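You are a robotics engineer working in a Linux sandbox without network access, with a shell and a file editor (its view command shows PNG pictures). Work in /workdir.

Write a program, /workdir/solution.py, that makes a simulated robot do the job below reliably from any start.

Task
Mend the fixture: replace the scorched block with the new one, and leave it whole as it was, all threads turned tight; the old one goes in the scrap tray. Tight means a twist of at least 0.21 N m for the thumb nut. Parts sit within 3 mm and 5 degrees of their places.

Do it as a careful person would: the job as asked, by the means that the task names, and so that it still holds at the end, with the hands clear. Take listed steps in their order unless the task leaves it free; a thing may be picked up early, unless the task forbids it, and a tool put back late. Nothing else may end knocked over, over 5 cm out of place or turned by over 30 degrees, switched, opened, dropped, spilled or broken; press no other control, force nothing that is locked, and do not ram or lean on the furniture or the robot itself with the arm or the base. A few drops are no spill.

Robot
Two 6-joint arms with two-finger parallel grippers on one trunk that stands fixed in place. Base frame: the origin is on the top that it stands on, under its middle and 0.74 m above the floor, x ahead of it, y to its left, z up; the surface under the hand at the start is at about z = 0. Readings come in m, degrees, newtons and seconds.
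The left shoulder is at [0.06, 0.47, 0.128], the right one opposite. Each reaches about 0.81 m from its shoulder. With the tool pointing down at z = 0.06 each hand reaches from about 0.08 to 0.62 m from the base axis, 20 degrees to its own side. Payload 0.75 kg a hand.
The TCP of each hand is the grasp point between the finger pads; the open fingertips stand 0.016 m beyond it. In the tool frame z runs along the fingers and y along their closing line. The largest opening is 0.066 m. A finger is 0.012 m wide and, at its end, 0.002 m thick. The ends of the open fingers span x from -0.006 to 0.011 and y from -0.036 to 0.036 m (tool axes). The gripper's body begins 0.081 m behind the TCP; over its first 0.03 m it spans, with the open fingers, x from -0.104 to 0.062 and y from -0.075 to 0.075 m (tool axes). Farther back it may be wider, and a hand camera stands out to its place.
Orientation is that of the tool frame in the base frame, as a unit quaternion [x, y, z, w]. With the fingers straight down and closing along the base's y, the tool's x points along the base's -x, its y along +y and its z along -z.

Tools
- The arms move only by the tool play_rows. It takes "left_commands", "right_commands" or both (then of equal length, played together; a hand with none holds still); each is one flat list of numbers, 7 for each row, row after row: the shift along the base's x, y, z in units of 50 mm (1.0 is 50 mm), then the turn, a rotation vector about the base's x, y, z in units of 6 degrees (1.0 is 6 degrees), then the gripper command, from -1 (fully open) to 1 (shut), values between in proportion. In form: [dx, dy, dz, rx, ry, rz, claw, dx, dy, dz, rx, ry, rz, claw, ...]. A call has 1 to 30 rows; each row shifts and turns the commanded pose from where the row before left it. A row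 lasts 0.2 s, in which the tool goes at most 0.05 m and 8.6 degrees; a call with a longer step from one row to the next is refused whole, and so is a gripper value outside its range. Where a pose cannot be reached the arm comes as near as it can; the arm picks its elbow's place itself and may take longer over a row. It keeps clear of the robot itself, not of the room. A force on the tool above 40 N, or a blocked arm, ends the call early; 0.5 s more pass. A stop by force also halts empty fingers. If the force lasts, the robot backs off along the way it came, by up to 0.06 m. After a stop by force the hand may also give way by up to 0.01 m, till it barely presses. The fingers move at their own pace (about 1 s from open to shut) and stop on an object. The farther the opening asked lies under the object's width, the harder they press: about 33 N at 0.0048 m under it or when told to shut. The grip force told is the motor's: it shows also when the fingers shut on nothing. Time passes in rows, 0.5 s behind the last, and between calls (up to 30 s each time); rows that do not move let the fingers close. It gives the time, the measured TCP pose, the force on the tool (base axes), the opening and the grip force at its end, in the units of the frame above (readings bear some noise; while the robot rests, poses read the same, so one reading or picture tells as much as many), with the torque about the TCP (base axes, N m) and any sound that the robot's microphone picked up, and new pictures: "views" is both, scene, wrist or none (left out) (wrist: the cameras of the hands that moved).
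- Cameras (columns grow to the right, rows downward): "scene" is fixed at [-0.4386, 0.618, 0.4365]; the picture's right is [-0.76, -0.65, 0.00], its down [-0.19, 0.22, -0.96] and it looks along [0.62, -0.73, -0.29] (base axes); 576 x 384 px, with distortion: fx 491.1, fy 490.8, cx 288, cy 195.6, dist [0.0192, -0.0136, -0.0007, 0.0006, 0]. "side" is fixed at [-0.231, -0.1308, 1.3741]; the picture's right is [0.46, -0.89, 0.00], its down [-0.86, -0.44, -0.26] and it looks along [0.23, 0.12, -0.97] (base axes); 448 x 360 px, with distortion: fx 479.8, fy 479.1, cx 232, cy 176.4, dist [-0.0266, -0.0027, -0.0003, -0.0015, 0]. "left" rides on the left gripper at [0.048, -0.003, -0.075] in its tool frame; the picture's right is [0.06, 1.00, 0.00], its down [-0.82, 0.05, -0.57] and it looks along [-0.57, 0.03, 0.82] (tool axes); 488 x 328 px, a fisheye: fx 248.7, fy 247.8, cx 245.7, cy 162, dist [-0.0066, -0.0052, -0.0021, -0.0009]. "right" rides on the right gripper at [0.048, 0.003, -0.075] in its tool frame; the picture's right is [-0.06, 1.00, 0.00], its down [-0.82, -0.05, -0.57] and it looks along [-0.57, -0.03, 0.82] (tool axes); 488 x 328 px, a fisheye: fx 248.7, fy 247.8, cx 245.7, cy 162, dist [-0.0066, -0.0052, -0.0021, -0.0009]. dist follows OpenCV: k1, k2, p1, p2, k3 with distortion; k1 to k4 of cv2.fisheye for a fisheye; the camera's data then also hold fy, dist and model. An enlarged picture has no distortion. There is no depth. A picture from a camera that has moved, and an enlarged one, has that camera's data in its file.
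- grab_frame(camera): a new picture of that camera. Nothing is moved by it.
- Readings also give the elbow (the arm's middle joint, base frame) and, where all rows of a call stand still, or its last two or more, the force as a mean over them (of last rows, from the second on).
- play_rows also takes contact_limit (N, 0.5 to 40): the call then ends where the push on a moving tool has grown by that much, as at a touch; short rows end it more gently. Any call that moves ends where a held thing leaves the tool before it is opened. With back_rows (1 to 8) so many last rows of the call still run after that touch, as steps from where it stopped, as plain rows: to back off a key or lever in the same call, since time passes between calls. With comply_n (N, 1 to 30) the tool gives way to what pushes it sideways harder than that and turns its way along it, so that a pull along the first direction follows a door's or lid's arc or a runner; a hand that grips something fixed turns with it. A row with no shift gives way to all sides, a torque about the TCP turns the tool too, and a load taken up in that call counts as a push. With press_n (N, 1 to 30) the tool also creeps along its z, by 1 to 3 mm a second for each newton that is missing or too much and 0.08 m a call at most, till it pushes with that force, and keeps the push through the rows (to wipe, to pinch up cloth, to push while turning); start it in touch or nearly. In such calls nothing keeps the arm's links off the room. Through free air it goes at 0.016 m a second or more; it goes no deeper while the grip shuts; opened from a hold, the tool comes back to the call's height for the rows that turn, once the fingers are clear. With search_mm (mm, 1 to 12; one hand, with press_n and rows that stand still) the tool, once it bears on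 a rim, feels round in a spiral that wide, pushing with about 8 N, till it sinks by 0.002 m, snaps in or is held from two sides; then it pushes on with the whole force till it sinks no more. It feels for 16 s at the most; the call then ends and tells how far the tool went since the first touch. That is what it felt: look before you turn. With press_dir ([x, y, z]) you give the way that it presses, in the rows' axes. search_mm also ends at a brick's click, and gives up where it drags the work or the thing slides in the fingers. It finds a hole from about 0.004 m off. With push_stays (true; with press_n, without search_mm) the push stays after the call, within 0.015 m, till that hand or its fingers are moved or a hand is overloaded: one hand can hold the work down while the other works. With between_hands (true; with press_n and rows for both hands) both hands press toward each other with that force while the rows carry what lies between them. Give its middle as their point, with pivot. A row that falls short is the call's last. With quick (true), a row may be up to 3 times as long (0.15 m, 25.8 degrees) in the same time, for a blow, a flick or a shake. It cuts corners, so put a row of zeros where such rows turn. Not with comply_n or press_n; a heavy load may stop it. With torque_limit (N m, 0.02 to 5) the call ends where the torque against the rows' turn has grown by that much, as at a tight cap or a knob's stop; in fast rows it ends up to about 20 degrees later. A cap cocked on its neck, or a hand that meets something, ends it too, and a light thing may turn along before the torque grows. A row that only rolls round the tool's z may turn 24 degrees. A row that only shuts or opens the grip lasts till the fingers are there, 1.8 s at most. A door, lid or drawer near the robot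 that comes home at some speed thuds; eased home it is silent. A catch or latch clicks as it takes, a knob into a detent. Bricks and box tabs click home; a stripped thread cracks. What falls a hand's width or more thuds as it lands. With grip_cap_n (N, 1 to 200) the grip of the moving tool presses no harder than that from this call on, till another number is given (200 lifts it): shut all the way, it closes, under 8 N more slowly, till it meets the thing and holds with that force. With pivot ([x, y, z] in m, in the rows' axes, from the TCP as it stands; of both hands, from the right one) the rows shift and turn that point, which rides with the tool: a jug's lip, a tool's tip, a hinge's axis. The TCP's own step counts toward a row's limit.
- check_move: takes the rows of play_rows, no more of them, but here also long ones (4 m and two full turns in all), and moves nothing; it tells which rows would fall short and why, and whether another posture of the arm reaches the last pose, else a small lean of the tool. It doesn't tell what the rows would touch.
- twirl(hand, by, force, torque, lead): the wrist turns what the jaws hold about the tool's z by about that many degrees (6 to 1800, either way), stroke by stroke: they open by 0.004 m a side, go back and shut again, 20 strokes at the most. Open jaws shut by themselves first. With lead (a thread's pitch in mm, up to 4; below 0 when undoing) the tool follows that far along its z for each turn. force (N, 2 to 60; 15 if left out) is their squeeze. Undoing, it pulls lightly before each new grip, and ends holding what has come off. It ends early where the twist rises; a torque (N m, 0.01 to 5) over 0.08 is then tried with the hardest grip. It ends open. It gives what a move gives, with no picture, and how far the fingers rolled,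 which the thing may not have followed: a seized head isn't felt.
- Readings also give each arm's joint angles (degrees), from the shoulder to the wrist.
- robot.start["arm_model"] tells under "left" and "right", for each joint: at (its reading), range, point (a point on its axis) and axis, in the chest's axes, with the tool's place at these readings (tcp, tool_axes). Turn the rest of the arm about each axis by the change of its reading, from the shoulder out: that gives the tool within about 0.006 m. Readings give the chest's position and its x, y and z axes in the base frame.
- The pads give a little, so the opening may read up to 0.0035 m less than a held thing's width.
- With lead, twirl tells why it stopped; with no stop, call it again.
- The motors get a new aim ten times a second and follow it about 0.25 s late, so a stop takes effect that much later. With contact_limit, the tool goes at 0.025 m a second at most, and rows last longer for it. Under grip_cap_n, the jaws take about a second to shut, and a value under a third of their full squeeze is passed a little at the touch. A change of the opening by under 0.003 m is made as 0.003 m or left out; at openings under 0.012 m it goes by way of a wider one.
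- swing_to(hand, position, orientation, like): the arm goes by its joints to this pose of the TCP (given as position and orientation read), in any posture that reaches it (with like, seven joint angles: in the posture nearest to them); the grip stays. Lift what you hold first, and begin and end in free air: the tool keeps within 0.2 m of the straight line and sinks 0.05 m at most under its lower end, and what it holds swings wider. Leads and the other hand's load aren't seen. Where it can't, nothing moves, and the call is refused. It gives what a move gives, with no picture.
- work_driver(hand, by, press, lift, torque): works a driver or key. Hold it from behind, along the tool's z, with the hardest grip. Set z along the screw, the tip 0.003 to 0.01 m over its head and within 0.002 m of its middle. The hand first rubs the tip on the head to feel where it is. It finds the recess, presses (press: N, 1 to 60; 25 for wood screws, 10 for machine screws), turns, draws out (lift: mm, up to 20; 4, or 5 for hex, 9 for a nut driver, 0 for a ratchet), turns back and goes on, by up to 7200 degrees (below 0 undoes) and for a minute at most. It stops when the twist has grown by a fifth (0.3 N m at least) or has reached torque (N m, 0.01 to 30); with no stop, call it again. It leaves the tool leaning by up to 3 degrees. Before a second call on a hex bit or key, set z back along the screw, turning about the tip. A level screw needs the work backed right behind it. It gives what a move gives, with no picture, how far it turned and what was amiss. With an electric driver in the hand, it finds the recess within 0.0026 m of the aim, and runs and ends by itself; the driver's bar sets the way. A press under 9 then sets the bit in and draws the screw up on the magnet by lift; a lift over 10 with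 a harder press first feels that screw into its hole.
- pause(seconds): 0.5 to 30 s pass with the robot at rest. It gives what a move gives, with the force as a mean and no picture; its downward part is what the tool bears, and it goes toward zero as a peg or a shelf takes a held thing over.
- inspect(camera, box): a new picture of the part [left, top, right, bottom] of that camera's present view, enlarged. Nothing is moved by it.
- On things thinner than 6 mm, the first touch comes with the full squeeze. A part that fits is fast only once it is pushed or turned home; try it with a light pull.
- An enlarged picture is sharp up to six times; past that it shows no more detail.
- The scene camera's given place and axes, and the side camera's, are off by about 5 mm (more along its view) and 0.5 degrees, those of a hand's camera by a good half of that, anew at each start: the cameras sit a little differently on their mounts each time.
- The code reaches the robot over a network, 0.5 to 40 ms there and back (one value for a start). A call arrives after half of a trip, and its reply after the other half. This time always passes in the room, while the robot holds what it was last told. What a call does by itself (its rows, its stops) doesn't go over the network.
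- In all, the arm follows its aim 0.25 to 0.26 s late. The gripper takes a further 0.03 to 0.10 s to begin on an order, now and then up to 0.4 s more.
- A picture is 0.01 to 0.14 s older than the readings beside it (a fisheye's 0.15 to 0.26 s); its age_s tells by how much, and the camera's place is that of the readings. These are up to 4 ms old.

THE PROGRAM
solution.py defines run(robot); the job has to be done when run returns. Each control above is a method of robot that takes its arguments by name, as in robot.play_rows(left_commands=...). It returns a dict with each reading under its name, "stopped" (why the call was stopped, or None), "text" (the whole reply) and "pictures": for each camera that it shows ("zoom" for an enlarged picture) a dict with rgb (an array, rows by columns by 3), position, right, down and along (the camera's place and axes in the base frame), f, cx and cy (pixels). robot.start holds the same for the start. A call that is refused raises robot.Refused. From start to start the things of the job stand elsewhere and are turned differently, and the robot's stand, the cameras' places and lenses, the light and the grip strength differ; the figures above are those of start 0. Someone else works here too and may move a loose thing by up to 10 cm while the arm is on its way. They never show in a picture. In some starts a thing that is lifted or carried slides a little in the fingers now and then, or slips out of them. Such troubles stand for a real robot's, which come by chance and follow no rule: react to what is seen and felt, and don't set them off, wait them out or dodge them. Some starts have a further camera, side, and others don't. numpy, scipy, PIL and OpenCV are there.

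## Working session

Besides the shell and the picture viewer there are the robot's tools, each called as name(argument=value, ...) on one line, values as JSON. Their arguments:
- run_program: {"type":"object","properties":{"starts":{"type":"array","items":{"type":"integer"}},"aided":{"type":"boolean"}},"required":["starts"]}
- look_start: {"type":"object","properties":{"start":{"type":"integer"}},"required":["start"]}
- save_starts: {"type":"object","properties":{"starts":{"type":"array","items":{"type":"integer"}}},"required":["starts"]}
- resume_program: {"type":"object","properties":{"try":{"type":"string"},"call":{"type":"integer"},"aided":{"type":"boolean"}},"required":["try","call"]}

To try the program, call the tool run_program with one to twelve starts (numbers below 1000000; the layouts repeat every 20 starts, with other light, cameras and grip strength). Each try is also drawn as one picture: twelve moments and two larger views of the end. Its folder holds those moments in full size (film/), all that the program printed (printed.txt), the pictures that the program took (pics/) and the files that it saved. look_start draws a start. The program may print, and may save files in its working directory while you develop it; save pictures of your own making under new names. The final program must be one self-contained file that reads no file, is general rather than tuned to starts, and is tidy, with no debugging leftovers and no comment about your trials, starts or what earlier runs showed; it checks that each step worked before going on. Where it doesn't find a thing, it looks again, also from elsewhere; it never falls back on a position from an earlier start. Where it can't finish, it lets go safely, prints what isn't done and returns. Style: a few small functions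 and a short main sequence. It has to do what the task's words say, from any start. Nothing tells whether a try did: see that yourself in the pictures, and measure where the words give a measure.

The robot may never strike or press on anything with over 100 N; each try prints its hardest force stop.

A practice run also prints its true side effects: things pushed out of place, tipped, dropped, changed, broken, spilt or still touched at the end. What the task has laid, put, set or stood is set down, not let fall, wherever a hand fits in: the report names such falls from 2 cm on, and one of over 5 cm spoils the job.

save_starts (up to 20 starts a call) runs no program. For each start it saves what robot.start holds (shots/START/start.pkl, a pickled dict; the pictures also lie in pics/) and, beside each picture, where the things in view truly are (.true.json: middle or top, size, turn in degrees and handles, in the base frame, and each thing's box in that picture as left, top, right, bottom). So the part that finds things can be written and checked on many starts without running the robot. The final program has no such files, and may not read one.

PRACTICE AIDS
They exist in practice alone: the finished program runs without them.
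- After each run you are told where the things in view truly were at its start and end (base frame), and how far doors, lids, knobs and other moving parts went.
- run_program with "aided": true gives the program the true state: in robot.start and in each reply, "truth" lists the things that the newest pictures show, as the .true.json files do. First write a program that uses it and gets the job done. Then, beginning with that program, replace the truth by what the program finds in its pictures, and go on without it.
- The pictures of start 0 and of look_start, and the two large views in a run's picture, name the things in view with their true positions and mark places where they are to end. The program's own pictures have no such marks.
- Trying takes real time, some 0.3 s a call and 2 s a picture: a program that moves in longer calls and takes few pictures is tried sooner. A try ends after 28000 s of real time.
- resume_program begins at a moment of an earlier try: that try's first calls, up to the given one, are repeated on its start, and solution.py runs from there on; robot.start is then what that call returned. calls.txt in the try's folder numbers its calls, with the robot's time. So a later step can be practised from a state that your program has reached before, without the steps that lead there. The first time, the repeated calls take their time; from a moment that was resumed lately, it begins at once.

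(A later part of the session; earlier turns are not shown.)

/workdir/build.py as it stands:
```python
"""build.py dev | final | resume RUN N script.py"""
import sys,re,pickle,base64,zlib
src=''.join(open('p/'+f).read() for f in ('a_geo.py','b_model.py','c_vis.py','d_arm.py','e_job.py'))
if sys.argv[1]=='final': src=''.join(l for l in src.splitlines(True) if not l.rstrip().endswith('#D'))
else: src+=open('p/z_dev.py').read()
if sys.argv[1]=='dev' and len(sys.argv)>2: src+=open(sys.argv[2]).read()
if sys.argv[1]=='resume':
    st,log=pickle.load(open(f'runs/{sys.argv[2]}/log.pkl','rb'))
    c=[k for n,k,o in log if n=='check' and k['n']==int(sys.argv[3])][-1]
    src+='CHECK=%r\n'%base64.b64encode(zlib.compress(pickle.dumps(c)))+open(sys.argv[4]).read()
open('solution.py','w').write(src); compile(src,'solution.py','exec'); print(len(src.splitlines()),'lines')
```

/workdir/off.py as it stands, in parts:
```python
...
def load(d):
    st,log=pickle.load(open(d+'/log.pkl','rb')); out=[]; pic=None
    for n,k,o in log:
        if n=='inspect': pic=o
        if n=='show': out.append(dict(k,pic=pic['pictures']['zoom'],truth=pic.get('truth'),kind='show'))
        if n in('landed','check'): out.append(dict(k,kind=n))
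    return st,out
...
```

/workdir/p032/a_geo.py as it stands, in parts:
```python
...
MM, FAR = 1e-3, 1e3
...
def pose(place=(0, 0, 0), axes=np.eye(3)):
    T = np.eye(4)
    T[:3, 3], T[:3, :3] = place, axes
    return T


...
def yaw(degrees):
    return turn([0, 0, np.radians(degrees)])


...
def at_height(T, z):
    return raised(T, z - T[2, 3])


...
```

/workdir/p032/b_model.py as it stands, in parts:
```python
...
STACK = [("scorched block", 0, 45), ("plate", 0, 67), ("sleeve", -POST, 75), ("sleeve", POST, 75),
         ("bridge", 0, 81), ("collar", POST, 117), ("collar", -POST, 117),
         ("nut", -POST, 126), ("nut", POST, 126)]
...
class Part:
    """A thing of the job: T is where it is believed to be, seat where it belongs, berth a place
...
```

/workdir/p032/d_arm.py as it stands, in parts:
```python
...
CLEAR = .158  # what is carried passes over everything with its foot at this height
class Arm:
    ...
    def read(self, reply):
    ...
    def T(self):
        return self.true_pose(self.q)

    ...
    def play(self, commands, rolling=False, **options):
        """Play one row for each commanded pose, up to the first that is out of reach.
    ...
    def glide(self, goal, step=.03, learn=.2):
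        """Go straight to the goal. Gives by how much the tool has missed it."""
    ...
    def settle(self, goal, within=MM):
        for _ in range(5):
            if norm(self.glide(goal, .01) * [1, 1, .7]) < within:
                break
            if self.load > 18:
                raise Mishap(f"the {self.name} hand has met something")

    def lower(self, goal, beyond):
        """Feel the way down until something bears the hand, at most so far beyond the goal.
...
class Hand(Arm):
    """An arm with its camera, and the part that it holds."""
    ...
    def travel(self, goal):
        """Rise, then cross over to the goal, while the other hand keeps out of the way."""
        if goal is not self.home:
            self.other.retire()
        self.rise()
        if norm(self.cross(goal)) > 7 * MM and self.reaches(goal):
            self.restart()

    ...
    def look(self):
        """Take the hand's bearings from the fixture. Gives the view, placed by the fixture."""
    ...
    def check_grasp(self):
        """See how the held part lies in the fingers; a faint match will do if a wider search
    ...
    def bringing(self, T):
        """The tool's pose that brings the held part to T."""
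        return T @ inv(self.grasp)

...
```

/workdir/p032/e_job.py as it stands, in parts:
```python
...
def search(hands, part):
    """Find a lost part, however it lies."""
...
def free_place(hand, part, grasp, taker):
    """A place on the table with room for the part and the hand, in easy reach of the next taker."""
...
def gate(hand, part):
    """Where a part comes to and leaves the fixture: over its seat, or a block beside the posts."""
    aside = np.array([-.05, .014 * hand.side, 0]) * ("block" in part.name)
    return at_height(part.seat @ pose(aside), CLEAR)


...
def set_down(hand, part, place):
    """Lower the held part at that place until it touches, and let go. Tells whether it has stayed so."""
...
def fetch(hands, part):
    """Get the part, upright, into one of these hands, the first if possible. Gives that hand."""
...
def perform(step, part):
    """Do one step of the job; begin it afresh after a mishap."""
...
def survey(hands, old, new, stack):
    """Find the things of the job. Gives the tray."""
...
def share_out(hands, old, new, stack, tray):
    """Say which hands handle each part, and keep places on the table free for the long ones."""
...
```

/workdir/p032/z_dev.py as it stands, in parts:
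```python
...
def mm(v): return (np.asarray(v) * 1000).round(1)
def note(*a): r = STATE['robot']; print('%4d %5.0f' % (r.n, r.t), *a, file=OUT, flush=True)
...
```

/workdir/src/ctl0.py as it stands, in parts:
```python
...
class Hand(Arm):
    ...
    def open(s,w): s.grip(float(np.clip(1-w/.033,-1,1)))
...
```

View /workdir/tmp/m586.png

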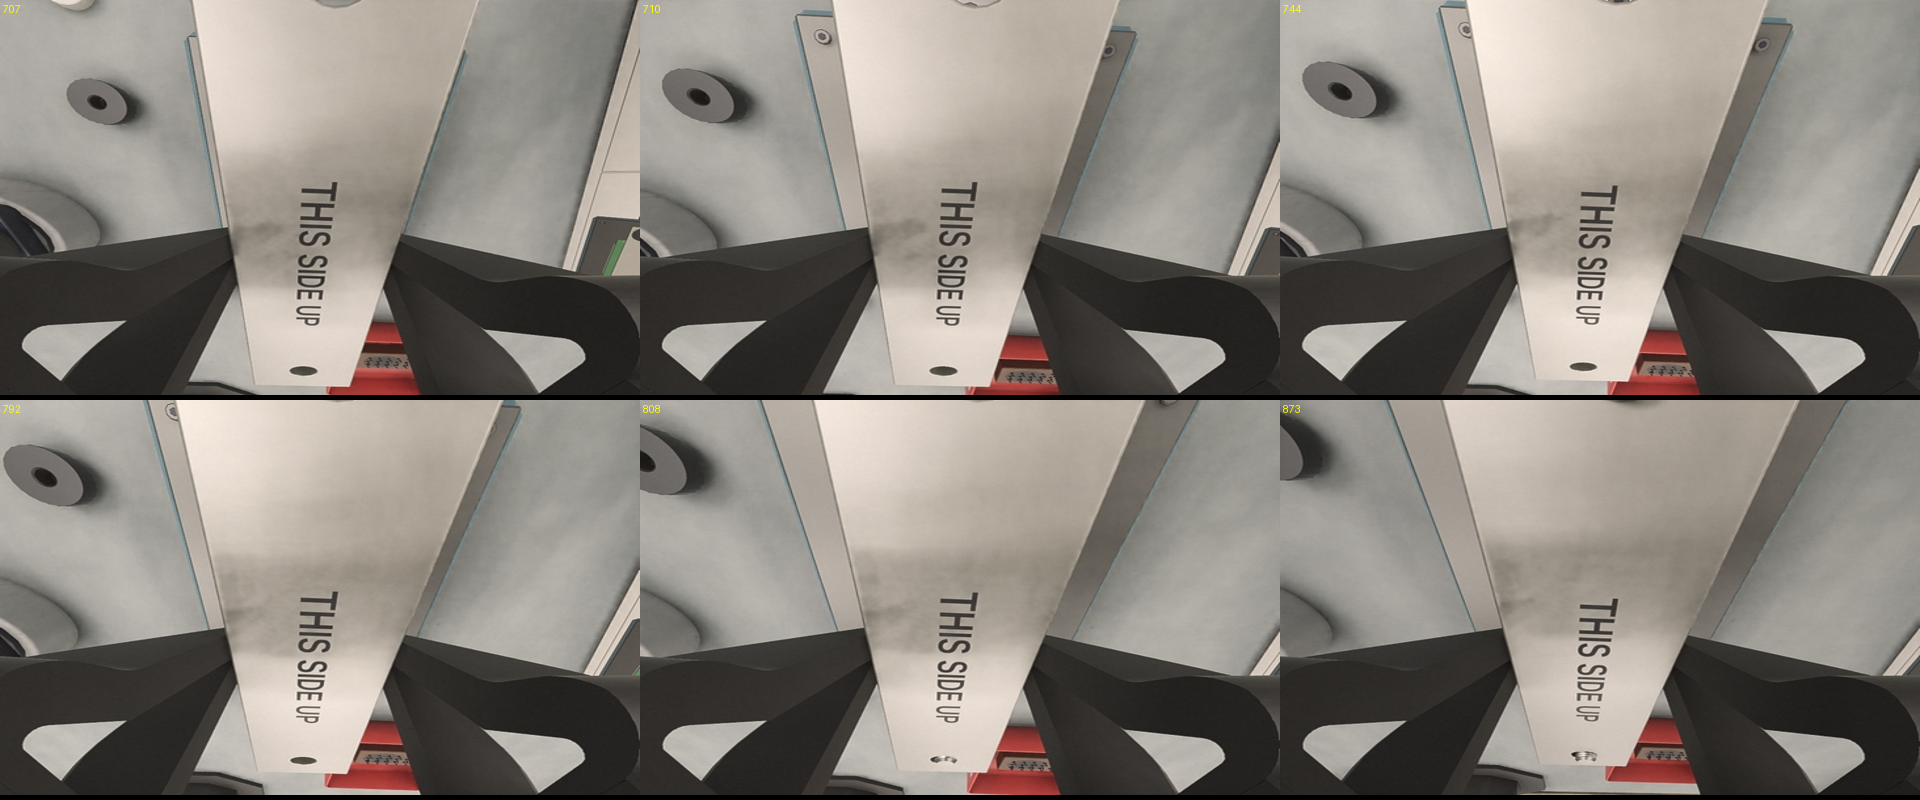

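```bash
cd /workdir && ls runs | cut -c1-3 | uniq -c | tr '\n' ' '; echo; python3 - <<'EOF'
import glob,re
for f in sorted(glob.glob('runs/0[2][0-9]_*/out.txt')):
    L=open(f,errors='ignore').read().split('\n'); out=[]; dab=None; hand=''
    for l in L:
        if '===== put_on' in l and 'bridge' in l: hand=l.split()[4]
        if '  dab' in l: dab=re.search(r'\[([^\]]*)\]',l).group(1).split()[:2]
        if 'LOWERED bridge' in l: out.append('(%s,%s)>%s'%(dab[0],dab[1],l.split()[5]) if dab else l.split()[5])
    if out: print(f[5:17],hand[:1],' '.join(out)[:260])
EOF
```

```text
      1 002       1 003       2 004       1 005       1 006       6 007       2 008       3 009       6 010      12 011       1 012       2 013      12 014       3 015      12 016      12 017      12 018      12 019      12 020      12 021       8 022       1 023      12 024      12 025       1 026       1 027       1 028      12 029       1 030       1 031      12 032       1 033       1 034       1 035       1 036       4 037 
021_start500 l (0.,0.)>12.3 (0.,0.)>12.3 (0.1,0.6)>0.1
021_start501 l (0.,0.)>-0.1
021_start502 r (0.,0.)>-0.3
021_start503 l (0.,0.)>0.5
021_start504 l (0.,0.)>11.7 (0.,0.)>11.6 (0.1,0.6)>-0.2
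021_start505 l (0.,0.)>11.8 (0.,0.)>-1.0
021_start506 l (0.,0.)>12.6 (0.,0.)>12.4 (0.1,0.6)>0.2
021_start507 r (0.,0.)>12.3 (0.,0.)>12.4 (0.1,0.6)>12.8 (0.5,-0.7)>0.4
021_start508 l (0.,0.)>12.4 (0.,0.)>12.3 (0.1,0.6)>-0.1
021_start509 r (0.,0.)>-0.8
021_start510 l (0.,0.)>33.4 (0.,0.)>-0.0
021_start511 l (0.,0.)>-0.4
022_start512 l (0.,0.)>-0.4
022_start513 l (0.,0.)>-0.0
022_start514 r (0.,0.)>12.2 (0.,0.)>12.8 (0.1,0.6)>12.9 (0.5,-0.7)>0.7
022_start515 r (0.,0.)>33.1 (0.,0.)>-0.7
022_start516 l (0.,0.)>-0.3
022_start517 l (0.,0.)>-1.0
022_start518 l (0.,0.)>-0.5
022_start519 l (0.,0.)>-0.6
024_start533 l (0.,0.)>11.4 (0.,0.)>-1.0
024_start535 r (0.,0.)>11.6 (0.,0.)>-0.9
024_start537 l (0.,0.)>-0.6
024_start540 l (0.,0.)>-1.0
024_start541 l (0.,0.)>-1.2
024_start542 r (0.,0.)>-0.9
024_start546 l (0.,0.)>0.2
024_start547 r (0.,0.)>-0.7
024_start549 r (0.,0.)>-0.6
024_start551 l (0.,0.)>-0.9
024_start554 r (0.,0.)>11.5 (0.,0.)>-0.4
024_start558 l (0.,0.)>-0.5
029_start565 l (0.,0.)>-0.2
029_start571 l (0.,0.)>33.5 (0.,0.)>-0.8
029_start572 l (0.,0.)>12.1 (-0.1,-0.)>-0.4
029_start573 l (0.,0.)>-0.3
029_start574 r (0.,0.)>-0.4
029_start575 r (0.,0.)>-1.1
029_start576 l (0.,0.)>-0.3
029_start577 l (0.,0.)>-0.3
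029_start578 l (0.,0.)>12.2 (0.1,-0.4)>11.9 (-0.3,1.7)>12.1 (-0.2,0.3)>-0.9
029_start579 l (0.,0.)>-0.3
029_start580 l (0.,0.)>-0.3
029_start581 l (0.,0.)>11.5 (-0.1,0.9)>-0.8
```

```bash
cd /workdir && sed -n 1,104p p/b_model.py
```

```text
# ---------------------------------------------------------------- the parts

class Solid:
    """A convex body of one colour. Its marks lie along its edges, 1 mm apart: each holds its
    place, the step to the next one and, unless it looks blurred, the normals of the two faces."""

    def __init__(self, corners, colour, blurred=False):
        P = np.array(corners, float) * MM
        hull = ConvexHull(P)
        faces = hull.equations
        self.colour = np.array(colour, float)
        self.planes = faces[np.unique(faces.round(5), axis=0, return_index=True)[1]]
        self.middle = P.mean(0)
        self.radius = norm(P - self.middle, axis=1).max()
        marks = []
        for (i, k), j in np.ndenumerate(hull.neighbors):
            if j > i and faces[i, :3] @ faces[j, :3] < .9999:
                a, b = P[np.delete(hull.simplices[i], k)]
                n = int(np.ceil(norm(b - a) / MM))
                marks += [[a + (b - a) * (m + .5) / n, (b - a) / n, *faces[[i, j], :3] * (not blurred)]
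                          for m in range(n)]
        self.marks = np.array(marks)


def box(hx, hy, z0, z1, colour, x=0, y=0, bevel=0):
    cuts = np.unique(bevel * (1 - np.eye(3)), axis=0)
    return Solid([(x + i * (hx - a), y + j * (hy - b), z) for a, b, c in cuts
                  for i in SIDES for j in SIDES for z in (z0 + c, z1 - c)], colour)


def disc(r, z0, z1, colour, x=0, y=0, top=None, lean=0):
    angles = np.linspace(0, 2 * np.pi, 6 if r < 2 else 40 if 6 < r < 20 else 20, endpoint=False)
    return Solid([(middle + q * np.cos(a), y + q * np.sin(a), z)
                  for middle, q, z in ((x, r, z0), (x + lean, top or r, z1)) for a in angles], colour, r < 2)


def pin_block(colour, pins):
    return [box(22.8, 34.8, 0, 21.8, colour)] + [disc(1.8, 21.8, 31, pins, x, y, top=.8)
                                                 for x in (-10, 0, 10) for y in range(-22, 23, 11)]


def printed(y0, y1, z0, z1, colour, proud=1):
    """A patch on the leaflet's sloping face."""
    return Solid([(.728 * z - 96.5 - x, y, z) for x, y, z in product((0, proud), (y0, y1), (z0, z1))], colour)


def both(half):
    return half(-1) + half(1)


SIDES = (-1, 1)
TABLE, DARK, STEEL, WHITE = (160, 161, 162), (88, 88, 92), (165, 162, 158), (200, 196, 192)
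GREEN, RED, GREY, UNKNOWN = (126, 166, 130), (180, 85, 85), (145, 145, 140), (np.nan,) * 3
POST, POST_TOP, RIM = 68, 139.7, 52.5
SCORCH = Solid([(17 * np.cos(a), 25 * np.sin(a), z) for a in np.radians(range(0, 360, 20))
                for z in (21, 21.82)], (98, 88, 84), blurred=True)
SHAPES = {
    "fixture": [box(64.8, 99.8, 0, 42, (122, 144, 153), bevel=4.9),
                box(60.7, 95.7, 42, 45, (120, 118, 115))] + both(lambda s: [
                    box(14.7, 12, 0, 3, (175, 170, 168), y=s * 109.5),
                    disc(4.3, 3, 5, DARK, y=s * 111.9),
                    box(29, 1.85, 45, RIM, DARK, y=s * 39.15),
                    box(1.85, 41, 45, RIM, DARK, x=s * 27.15),
                    disc(8.9, 45, 67, STEEL, y=s * POST),
                    disc(4, 67, 118, UNKNOWN, y=s * POST),
                    disc(4, 118, 138, STEEL, y=s * POST),
                    disc(4, 138, POST_TOP, STEEL, y=s * POST, top=3)]),
    "scorched block": pin_block((128, 102, 90), (70, 62, 60)) + [SCORCH],
    "new block": pin_block((212, 204, 180), (180, 165, 125)),
    "plate": both(lambda s: [box(6.8, 52.1, 0, 8, GREEN, x=s * 21.2),
                             box(16, 28.5, 0, 8, GREEN, y=s * 55.5),
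                             box(20, 2.7, 8, 12, DARK, y=s * 49.4),
                             disc(5, -.02, 8.02, (65, 95, 70), y=s * POST)]),
    "sleeve": [disc(9.95, 0, 30, (72, 104, 165)), disc(5.2, -.02, 30.02, (30, 42, 76))],
    "bridge": [box(18, 84, 24, 36, WHITE)] + both(lambda s: [
        disc(2.5, 0, 24, DARK, 11, s * 37, top=4),
        disc(2.5, 0, 24, DARK, -11, s * 37, top=4),
        disc(5, 23.98, 36.02, (110, 110, 108), y=s * POST)]),
    "collar": [disc(12.5, 0, 9, (210, 202, 197)), disc(4.5, -.02, 9.02, (100, 98, 92))],
    "nut": [disc(15.5, 5, 17, DARK), disc(9.3, 0, 5, (205, 178, 110)),
            disc(5.2, 16, 17.02, (45, 45, 45)), disc(3.8, -.02, 1, (45, 45, 45))],
    "tray": [box(62, 85, 0, 4, RED)] + both(lambda s: [box(1.5, 85, 0, 45, RED, x=s * 61),
                                                       box(62.5, 1.5, 0, 45, RED, y=s * 83.5)]),
    "leaflet": [Solid([(x, y, z) for y in (-215, 215)
                       for x, z in ((-102, 0), (102, 0), (102, 275))], UNKNOWN)],
    "robot": [disc(48, 0, 40, UNKNOWN), disc(38, 40, 85, UNKNOWN), disc(24, 70, 470, UNKNOWN, lean=-200)]
    + both(lambda s: [disc(105, 0, 25, UNKNOWN, 60, s * 470), disc(58, 25, 170, UNKNOWN, 60, s * 470),
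                      box(80, 45, 0, 35, UNKNOWN, -60, s * 470),
                      box(100, 300, -1, 1, UNKNOWN, -260, s * 300)]),
}
LEAFLET_FACE = [printed(-210, 210, 3, 255, (205, 198, 194), .5), printed(-154, -46, 12, 65, DARK),
                printed(64, 145, 15, 53, DARK), printed(109, 202, 156, 201, DARK),
                printed(-70, 205, 230, 245, GREY)] + [
    printed(y - 30, y + 30, z - 18, z + 18, GREY)
    for y, z in ((52, 170), (-51, 177), (-155, 172), (156, 98), (53, 98), (-51, 98))]
# The fingers as the camera sees them.
FINGERS = {s: [
    Solid([(x, s * y, 16) for x in (-2.3, 7.7) for y in (0, 1.5)]
          + [(x, s * y, -44) for x in (-24.8, 19.3) for y in (6.2, 28.3)], (55, 55, 55)),
    Solid([(x, s * y, z) for x, inner, z in ((27, 9, -25), (10, 17, -16), (30, 5, -70), (-40, 5, -70))
           for y in (inner, 60)] + [(-26, s * 6, -44), (-26, s * 60, -30)], UNKNOWN)] for s in SIDES}
# The width between the fingers, the TCP's height over the part's foot, and the height of
# that foot when the part first meets the posts or the rim of the pocket.
HANDLING = {"scorched block": (46, 26, RIM), "new block": (46, 26, RIM), "plate": (56, 17, POST_TOP),
```

```bash
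cd /workdir && cat runs/032_start587/printed.txt; python3 - <<'EOF'
import json,glob,numpy as np
from PIL import Image, ImageDraw
d='runs/032_start587'
fs=sorted(glob.glob(d+'/pics/*_zoom.json'),key=lambda f:int(f.split('/')[-1].split('_')[0]))
for f in fs:
    j=json.load(open(f)); c=j.get('camera',j)
    n=int(f.split('/')[-1].split('_')[0])
    if 640<n<1080: print(n, np.round(c['position'],4), np.round(c['along'],3), np.round(c['right'],3))
EOF
```

```text
Mishap: the bridge does not go down to its seat
Mishap: the bridge is not where it was
A nut is tightened with 0.53 N m.
A nut is tightened with 0.62 N m.
642 [ 0.2199 -0.1536  0.1922] [ 0.016  0.57  -0.822] [-1.    -0.008 -0.026]
653 [0.2375 0.2088 0.175 ] [ 0.056 -0.549 -0.834] [0.998 0.037 0.043]
656 [0.2355 0.2094 0.1209] [ 0.051 -0.554 -0.831] [0.999 0.029 0.042]
663 [0.236  0.2119 0.2553] [ 0.069 -0.545 -0.836] [0.998 0.053 0.048]
667 [0.2158 0.0722 0.253 ] [ 0.075 -0.563 -0.823] [0.997 0.056 0.053]
670 [0.2161 0.0733 0.2454] [ 0.079 -0.57  -0.818] [0.997 0.054 0.059]
709 [0.2168 0.0725 0.197 ] [ 0.075 -0.576 -0.814] [0.997 0.043 0.061]
719 [-0.0116 -0.2237  0.1824] [ 0.017  0.566 -0.824] [-0.999 -0.022 -0.036]
722 [-0.0116 -0.227   0.1255] [ 0.006  0.57  -0.821] [-0.999 -0.038 -0.033]
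728 [-0.0126 -0.2238  0.2602] [ 0.026  0.568 -0.823] [-0.999 -0.012 -0.04 ]
732 [ 0.2199 -0.0839  0.2577] [ 0.035  0.547 -0.836] [-0.999  0.006 -0.039]
735 [ 0.219  -0.0843  0.2284] [ 0.03   0.559 -0.829] [-0.999  0.005 -0.033]
754 [ 0.2194 -0.0851  0.2026] [ 0.017  0.554 -0.832] [-1.     0.007 -0.016]
760 [ 0.2197 -0.0845  0.2033] [ 0.015  0.554 -0.833] [-1.     0.004 -0.015]
770 [ 0.2192 -0.0846  0.2037] [ 0.019  0.558 -0.83 ] [-1.     0.004 -0.02 ]
778 [ 0.2193 -0.0839  0.2024] [ 0.023  0.551 -0.834] [-1.     0.003 -0.026]
789 [ 0.2186 -0.0847  0.204 ] [ 0.024  0.554 -0.832] [-1.     0.003 -0.027]
799 [ 0.2193 -0.0835  0.2015] [ 0.018  0.547 -0.837] [-1.     0.002 -0.02 ]
808 [ 0.2185 -0.0841  0.2018] [ 0.025  0.546 -0.837] [-1.     0.002 -0.028]
818 [ 0.2189 -0.0838  0.2021] [ 0.022  0.548 -0.836] [-1.     0.003 -0.024]
825 [ 0.2185 -0.0837  0.2013] [ 0.027  0.549 -0.835] [-1.     0.002 -0.03 ]
836 [ 0.2188 -0.0839  0.2039] [ 0.024  0.549 -0.836] [-1.     0.003 -0.027]
845 [ 0.2193 -0.0835  0.2009] [ 0.017  0.546 -0.837] [-1.     0.002 -0.018]
856 [ 0.2189 -0.0836  0.201 ] [ 0.021  0.547 -0.837] [-1.     0.002 -0.024]
866 [ 0.2186 -0.083   0.2023] [ 0.026  0.541 -0.84 ] [-1.     0.002 -0.03 ]
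877 [ 0.2196 -0.0826  0.2039] [ 0.019  0.537 -0.843] [-1.     0.006 -0.018]
888 [ 0.2198 -0.0827  0.2042] [ 0.012  0.539 -0.842] [-1.     0.003 -0.012]
898 [ 0.2204 -0.0817  0.2023] [ 0.007  0.527 -0.85 ] [-1.     0.003 -0.006]
905 [ 0.2198 -0.0816  0.2045] [ 0.014  0.526 -0.85 ] [-1.     0.002 -0.014]
931 [-0.0154 -0.2209  0.1356] [-0.003  0.547 -0.837] [-1.    -0.022 -0.011]
938 [-0.0176 -0.2399  0.2808] [ 0.023  0.577 -0.816] [-0.999 -0.01  -0.035]
940 [-0.0176 -0.2399  0.2813] [ 0.022  0.579 -0.815] [-0.999 -0.011 -0.035]
947 [-0.0182 -0.2336  0.178 ] [ 0.008  0.664 -0.748] [-0.999 -0.024 -0.032]
950 [-0.0173 -0.2352  0.1237] [ 0.006  0.659 -0.752] [-0.999 -0.026 -0.031]
957 [-0.0586 -0.2254  0.277 ] [ 0.401  0.439 -0.804] [-0.771  0.636 -0.038]
959 [-0.0586 -0.2252  0.2772] [ 0.401  0.439 -0.804] [-0.771  0.636 -0.037]
966 [-0.0726 -0.2141  0.1799] [ 0.011  0.58  -0.815] [-0.999 -0.032 -0.036]
969 [-0.0706 -0.2157  0.124 ] [ 0.003  0.579 -0.815] [-0.998 -0.042 -0.033]
974 [-0.0729 -0.2146  0.259 ] [ 0.024  0.575 -0.818] [-0.999 -0.019 -0.042]
979 [ 0.2167 -0.0852  0.2563] [ 0.043  0.55  -0.834] [-0.999  0.007 -0.047]
982 [ 0.218  -0.085   0.2247] [ 0.029  0.555 -0.832] [-0.999 -0.002 -0.036]
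997 [ 0.2196 -0.0851  0.2042] [ 0.016  0.55  -0.835] [-1.     0.002 -0.018]
1005 [ 0.2188 -0.0848  0.2037] [ 0.023  0.55  -0.835] [-1.     0.002 -0.027]
1016 [ 0.2182 -0.0842  0.2026] [ 0.03   0.547 -0.837] [-0.999  0.002 -0.035]
1035 [ 0.2172 -0.0835  0.2091] [ 0.036  0.556 -0.83 ] [-0.999 -0.004 -0.046]
1045 [0.1671 0.2214 0.1747] [ 0.061 -0.556 -0.829] [0.998 0.038 0.048]
1048 [0.1656 0.2203 0.1193] [ 0.053 -0.554 -0.831] [0.998 0.029 0.045]
1054 [0.1643 0.2246 0.2536] [ 0.067 -0.553 -0.83 ] [0.998 0.048 0.049]
1058 [0.2145 0.0678 0.2532] [ 0.085 -0.538 -0.838] [0.996 0.056 0.065]
1061 [0.2158 0.0683 0.2454] [ 0.085 -0.528 -0.845] [0.996 0.056 0.065]
```

```bash
cd /workdir && python3 - <<'EOF'
import glob,re,collections
for runs in ('02[124]','029'):
  for part in ('new block','plate','sleeve','bridge','collar','nut'):
    seqs=[]
    for f in sorted(glob.glob(f'runs/{runs}_*/out.txt')):
        for l in open(f,errors='ignore'):
            if 'LOWERED '+part in l:
                k,h,e=l.split()[-3:]
                if k=='0': seqs.append('')
                seqs[-1]+= '.' if float(h)<2.5 else 'T' if float(e)>-15 else 's'
    print(runs,part,dict(collections.Counter(seqs)))
EOF
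grep -a -A75 "dab 0" runs/029_start578/out.txt | awk '/LOWERED sleeve/{n++} n>=2' | grep -a -m1 -A75 "dab 0" | cut -c1-170
```

```text
02[124] new block {'.': 30, 'T.': 2}
02[124] plate {'.': 23, 's.': 7, 'sss.': 1, 'ss.': 1}
02[124] sleeve {'.': 63, 'ss.': 1}
02[124] bridge {'ss.': 4, '.': 20, 's.': 4, 'sss.': 2, 'T.': 2}
02[124] collar {'.': 64}
02[124] nut {'.': 52, 'TT.': 4, 'TTT.': 2, 'T.': 6}
029 new block {'.': 12}
029 plate {'s.': 1, 'sss.': 1, '.': 10}
029 sleeve {'.': 24}
029 bridge {'.': 8, 'T.': 1, 's.': 2, 'sss.': 1}
029 collar {'.': 24}
029 nut {'.': 18, 'TTT.': 1, 'T.': 2, 'TTTT.': 1, 'TT.': 2}
 677   770   dab 0 [0. 0. 0.] from [-0.6  0.3  3.1] [ 0.1  0.1 -0.1]
 678   770    glide [ 0.5 -0.2 -3. ] miss [ 0.1 -0.7  2.9] z 147.7 F [2.1, -1.8, -0.6]
 679   771    glide [-0.1  0.7 -5.4] miss [ 0.2 -0.8  0.8] z 143.1 F [1.5, -1.8, -0.1]
 680   772    glide [-0.2  0.8 -3.3] miss [ 0.1 -0.7  0.6] z 140.4 F [1.5, -1.9, 0.3]
 681   773    glide [-0.1  0.7 -3.1] miss [ 0.2 -0.2 -1.1] z 136.2 F [0.8, -0.6, -1.5]
 682   774    glide [-0.2  0.2 -1.4] miss [ 0.  -0.6 -2.2] z 132.6 F [4.9, -8.4, -0.7]
 683   775    glide [-0.   0.6 -0.3] miss [-0.1 -0.3  0.3] z 132.6 F [0.5, -0.7, -1.5]
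 684   776    glide [ 0.1  0.3 -2.8] miss [-0.2 -0.8  1.6] z 131.4 F [1.3, -3.9, -0.8]
 685   777    glide [ 0.2  0.8 -4.1] miss [-0.1 -0.8  1.3] z 128.6 F [0.5, -1.5, 0.8]
 686   778    glide [ 0.1  0.8 -3.8] miss [ 0.3 -0.6  1.8] z 126.6 F [0.6, -1.3, 0.3]
 687   779    glide [-0.3  0.6 -4.3] miss [ 0.3 -0.8  2.2] z 124.5 F [1.2, 0.3, 0.8]
 688   780    glide [-0.3  0.8 -4.7] miss [ 0.5 -0.9  2.3] z 122.1 F [-0.3, 1.5, 10.0]
 688   780 LOWERED bridge 0 12.2 -22.5
 689   781    glide [-0.5  0.9  9. ] miss [ 0.4 -0.4 -0.8] z 130.3 F [0.1, 0.1, -4.5]
 691   782  measure bridge 0.90 moved [-0.3  0.1 -0.1] [0.1 0.5 0.1] at [264.6  12.5 101.8]
 691   782    grasp [-0.  -0.2 29. ] [-0.3  0.5] 0.0333
 691   782  look left 0.75 [-0.2 -0.4  0.3] [ 0.1 -0.3  0.1]
 692   783    glide [-0.3  0.1 -6.2] miss [ 0.8 -0.4 -0.6] z 124.2 F [3.4, -6.3, -0.7]
 693   784    glide [-0.8  0.4  0.6] miss [ 0.8 -0.4 -0.7] z 124.0 F [3.8, -6.3, -1.5]
 694   785    glide [-0.8  0.4  0.7] miss [ 0.6 -0.4 -0.6] z 124.1 F [1.9, -2.6, -3.3]
 695   786    glide [-0.6  0.4  0.6] miss [ 0.5 -0.4 -0.5] z 124.2 F [2.5, -5.5, -1.6]
 695   786   dab 1 [ 0.1 -0.4  0. ] from [ 0.6 -0.4  2. ] [-0.  -0.1  0. ]
 696   787    glide [-0.5  0.4 -3. ] miss [-0.  -0.5  0.9] z 122.1 F [2.3, -4.9, 6.2]
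 697   788    glide [ 0.   0.5 -3.4] miss [-0.  -0.5  3.3] z 122.0 F [1.3, -0.7, 8.6]
 697   788 LOWERED bridge 1 11.9 -22.8
 698   789    glide [0.  0.5 9. ] miss [-0.5  0.8 -2.3] z 128.7 F [-0.9, 1.1, -3.8]
 700   790  measure bridge 0.94 moved [0.  0.2 0. ] [ 0.2 -0.1  0. ] at [264.   13.5 100.6]
 700   790    grasp [ 0.2 -0.2 29. ] [-0.5  0.4] 0.0333
 700   790  look left 0.70 [-0.1  0.1 -0.1] [-0.1 -0.1  0. ]
 701   791    glide [-0.   1.2 -5.1] miss [-0.1 -1.  -0.5] z 123.9 F [3.9, -7.7, -1.4]
 702   792    glide [0.1 1.  0.5] miss [-0.2 -1.  -0.7] z 123.7 F [3.0, -4.2, -2.9]
 703   793    glide [0.2 1.  0.7] miss [-0.3 -0.9 -0.6] z 123.8 F [3.1, -5.3, -2.4]
 704   794    glide [0.3 0.9 0.6] miss [-0.3 -0.8 -0.5] z 123.9 F [3.3, -6.3, -0.8]
 705   795    glide [0.3 0.8 0.5] miss [-0.4 -0.5  0. ] z 124.4 F [1.3, -2.2, -6.7]
 705   795   dab 2 [-0.3  1.7  0. ] from [-0.4 -0.5  2.5] [ 0.  -0.  -0.2]
 706   796    glide [ 0.4  0.5 -3. ] miss [-0.3 -0.6  0.6] z 122.1 F [3.9, -6.9, 5.1]
 707   797    glide [ 0.3  0.6 -3.1] miss [-0.4 -0.6  3.2] z 122.1 F [1.8, -3.4, 10.1]
 707   797 LOWERED bridge 2 12.1 -22.6
 708   798    glide [0.4 0.6 9. ] miss [-0.4 -0.4 -1.1] z 129.9 F [0.0, 0.3, -7.0]
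 710   799  measure bridge 0.95 moved [-0.2 -0.2  0.1] [0.3 0.4 0. ] at [263.6  14.  101.1]
 710   799    grasp [ 0.1 -0.4 28.9] [-0.8  0.8] 0.0333
 710   799  look left 0.80 [-0.  -0.2 -0.6] [ 0.1 -0.   0.2]
 711   800    glide [ 0.5 -0.7 -5.4] miss [-0.1  0.4  1. ] z 125.5 F [2.7, -3.3, -0.3]
 711   800   dab 3 [-0.2  0.3  0. ] from [-0.2  0.4  3.5] [0.1 0.3 0.1]
 712   801    glide [ 0.1 -0.4 -3. ] miss [-0.4  0.3  1.4] z 123.9 F [2.9, -2.8, -0.3]
 713   802    glide [ 0.4 -0.3 -3.9] miss [-0.   0.5  1.9] z 121.8 F [2.1, -4.8, 5.1]
 714   803    glide [ 0.  -0.5 -4.4] miss [-0.1  0.2  0.9] z 118.4 F [-1.7, 3.5, 1.8]
 715   804    glide [ 0.1 -0.2 -3.4] miss [-0.2  0.2  3.2] z 118.1 F [-0.2, -0.5, 3.0]
 716   805    glide [ 0.2 -0.2 -5.7] miss [-0.2 -0.1  3. ] z 115.5 F [0.0, 0.3, 5.7]
 717   806    glide [ 0.2  0.1 -5.5] miss [ 0.2 -0.4  3.6] z 113.5 F [-0.8, 2.1, 5.2]
 718   807    glide [-0.2  0.4 -6.1] miss [ 0.2 -0.8  2.8] z 110.3 F [0.8, -0.3, 4.8]
 719   808    glide [-0.2  0.8 -5.3] miss [ 0.3 -1.   4.1] z 109.0 F [0.8, -0.9, 11.2]
 719   808 LOWERED bridge 3 -0.9 -35.6
 722   811    glide [ 0.  0. 25.] miss [-0.6  1.3  1.3] z 135.5 F [1.2, -1.1, -2.8]
 724   812  look left 0.84 [-0.   0.  -0.6] [0.2 0.  0.1]
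 724   812  measure bridge 0.94 moved [ 0.3 -0.3 -1.5] [ 0.2 -0.2  0.2] at [264.7  12.6  79.5]
 724   812 SEATED bridge True [ 0.3 -0.3 -1.5] 0.94 1187
 724   812 ===== put_on left collar
 725   814    glide [ 0.   0.  38.6] miss [-0.2  1.4 -1. ] z 173.6 F [0.1, 0.2, -2.8]
 726   814  chosen left 0.333 [190.1 169.5  17.5] lean 0 heading 90 refused 0
 728   816    glide [-73.6 154.5   0.4] miss [ 0.7 -1.6  1. ] z 175.0 F [2.4, -4.9, 0.5]
 730   819    glide [ -0.6   1.5 -77.5] miss [-1.4 -0.3  1.7] z 99.2 F [0.0, -0.5, 2.3]
 732   820  measure collar 0.94 moved [ 0.4  0.4 -1.1] [-0.5  0.1 -0. ] at [190.5 169.9  -1. ]
 733   821    glide [  1.9   0.5 -57.5] miss [-0.8  0.1  1.4] z 42.9 F [-0.2, 0.3, 0.8]
 735   822  measure collar 0.97 moved [-0.1 -0.3  0.2] [-0.3  0.1  0. ] at [190.4 169.7  -0.8]
 736   824    glide [  0.7  -0.5 -25.8] miss [ 0.1 -1.5  0. ] z 16.7 F [1.1, -1.0, 2.8]
 737   824    glide [-0.1  1.5 -0. ] miss [-0.7  0.9  0. ] z 16.8 F [0.4, -0.7, -1.3]
 739   828    glide [  0.    0.  158.8] miss [ 0.1  0.8 -0.6] z 175.0 F [-0.7, -0.6, -3.4]
 741   829  measure collar 0.79 moved [ 0.1 -1.3 -0.3] [-1.6 -0.2 -0. ] at [190.2 169.6 157.5]
 741   829    grasp [-1.3  0.1 17.8] [ 1.6 -0.2] 0.0229
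 743   831    glide [ 74.3 -89.2   0.5] miss [ 0.6  0.5 -0.5] z 175.4 F [-3.1, 5.6, -2.0]
 745   832  measure collar 0.80 moved [-0.1 -0.4 -0.7] [-1.  0.  0.] at [265.2  80.7 156.9]
 745   832    grasp [-1.8  0.1 18.5] [ 2.6 -0.2] 0.0229
 745   832  look left 0.80 [ 0.1  1.  -0. ] [-0.3  0.1  0. ]
 746   833    glide [-0.7 -0.5 -8.1] miss [ 0.2 -0.8  0.6] z 167.8 F [0.2, -0.3, 0.7]
 748   834  measure collar 0.80 moved [-0.   0.1  0.1] [0.4 0.3 0. ] at [264.8  80.2 149.2]
```

```bash
cd /workdir && cat > tmp/x9.py <<'EOF'

def trial(hand, part, kinds, rng):
    rest = at_height(part.seat, part.entry - .029)
    high = at_height(part.seat, part.entry - .010)
    hand.travel(hand.bringing(gate(hand, part))); hand.look()
    for k in range(10):
        line = pose(yaw(137.5 * k)[0] * .6 * MM * max(k - 1, 0) ** .5) @ high
        hand.glide(hand.bringing(at_height(line, part.entry + 9 * MM)), .015); hand.look()
        hand.settle(hand.bringing(at_height(line, part.entry + 2.5 * MM)), .8 * MM)
        if hand.lower(hand.bringing(line), 0) < 6 * MM: break
    bias = hand.bias.copy()
    for kind in kinds:
        for again in range(3):
            hand.bias = bias.copy()
            hand.glide(hand.bringing(high), learn=0)
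            if not again: hand.look()
            wrong = pose(yaw(rng.uniform(0, 360))[0] * 1.7 * MM) @ rest @ pose(axes=yaw(rng.normal(0, .3)))
            catch, line = rest[2, 3] + hand.lower(hand.bringing(wrong), 2 * MM), wrong
            if catch > rest[2, 3] + 4 * MM: break
        else:
            note('RESULT', part.name, kind, 'free'); continue
        anchor = pose((hand.T @ hand.grasp - wrong)[:3, 3] * [1, 1, 0]) @ wrong
        tilt = np.degrees(hand.grasp[:2, 2])
        for k in range(1, 9):
            if kind == 'A':
                hand.glide(hand.bringing(at_height(line, catch + 9 * MM)), .015); hand.look()
                aside = yaw(137.5 * k)[0] * MM * (k > 1) + (hand.T @ hand.grasp - wrong)[:3, 3] * [1, 1, 0]
                line = pose(aside) @ wrong
                hand.settle(hand.bringing(at_height(line, catch + 2.5 * MM)), .8 * MM)
            elif kind == 'B':
                line = pose(yaw(137.5 * k)[0] * .7 * MM * (k - 1) ** .5) @ anchor
                hand.glide(hand.bringing(at_height(line, catch + 7 * MM)), learn=0)
            else:
                r, command = dict(F=2.5, G=4.5)[kind] * MM, hand.command
                hand.play([pose(yaw(a)[0] * r) @ command @ pose(axes=yaw(.8 * np.sin(np.radians(1.5 * a)))) for a in range(0, 720, 45)] + [command])
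                note('   jiggled', mm((hand.T @ hand.grasp)[2, 3] - catch), hand.o[hand.name + '_force'])
            catch = rest[2, 3] + hand.lower(hand.bringing(line), 2 * MM)
            if catch < rest[2, 3] + 4 * MM: break
        else: k = 99
        note('RESULT', part.name, kind, k, again)
    hand.bias = bias.copy()
    hand.glide(hand.bringing(high), learn=0)
    hand.glide(at_height(hand.T, CLEAR + part.hold), .008); hand.check_grasp()
def _run(robot):
    parts = []
    hands = left, right = [Hand(robot, name, parts) for name in ("left", "right")]
    left.other, right.other = right, left
    STATE.update(hands=hands)
    new, old, *stack = [Part(*entry) for entry in [("new block",)] + STACK]
    tray = survey(hands, old, new, stack)
    share_out(hands, old, new, stack, tray)
    rng = np.random.default_rng(int(1e6 * abs(new.T[0, 3])))
    for i, part in list(enumerate(stack))[::-1]:
        if i in (0, 2, 3):
            hand = fetch(part.hands, part)
            trial(hand, part, 'FGAB' * (1 + part.long), rng)
            set_down(hand, part, free_place(hand, part, hand.grasp, hand))
        else:
            perform(take_off, part)
EOF
python3 build.py dev tmp/x9.py
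```

```text
1653 lines
```

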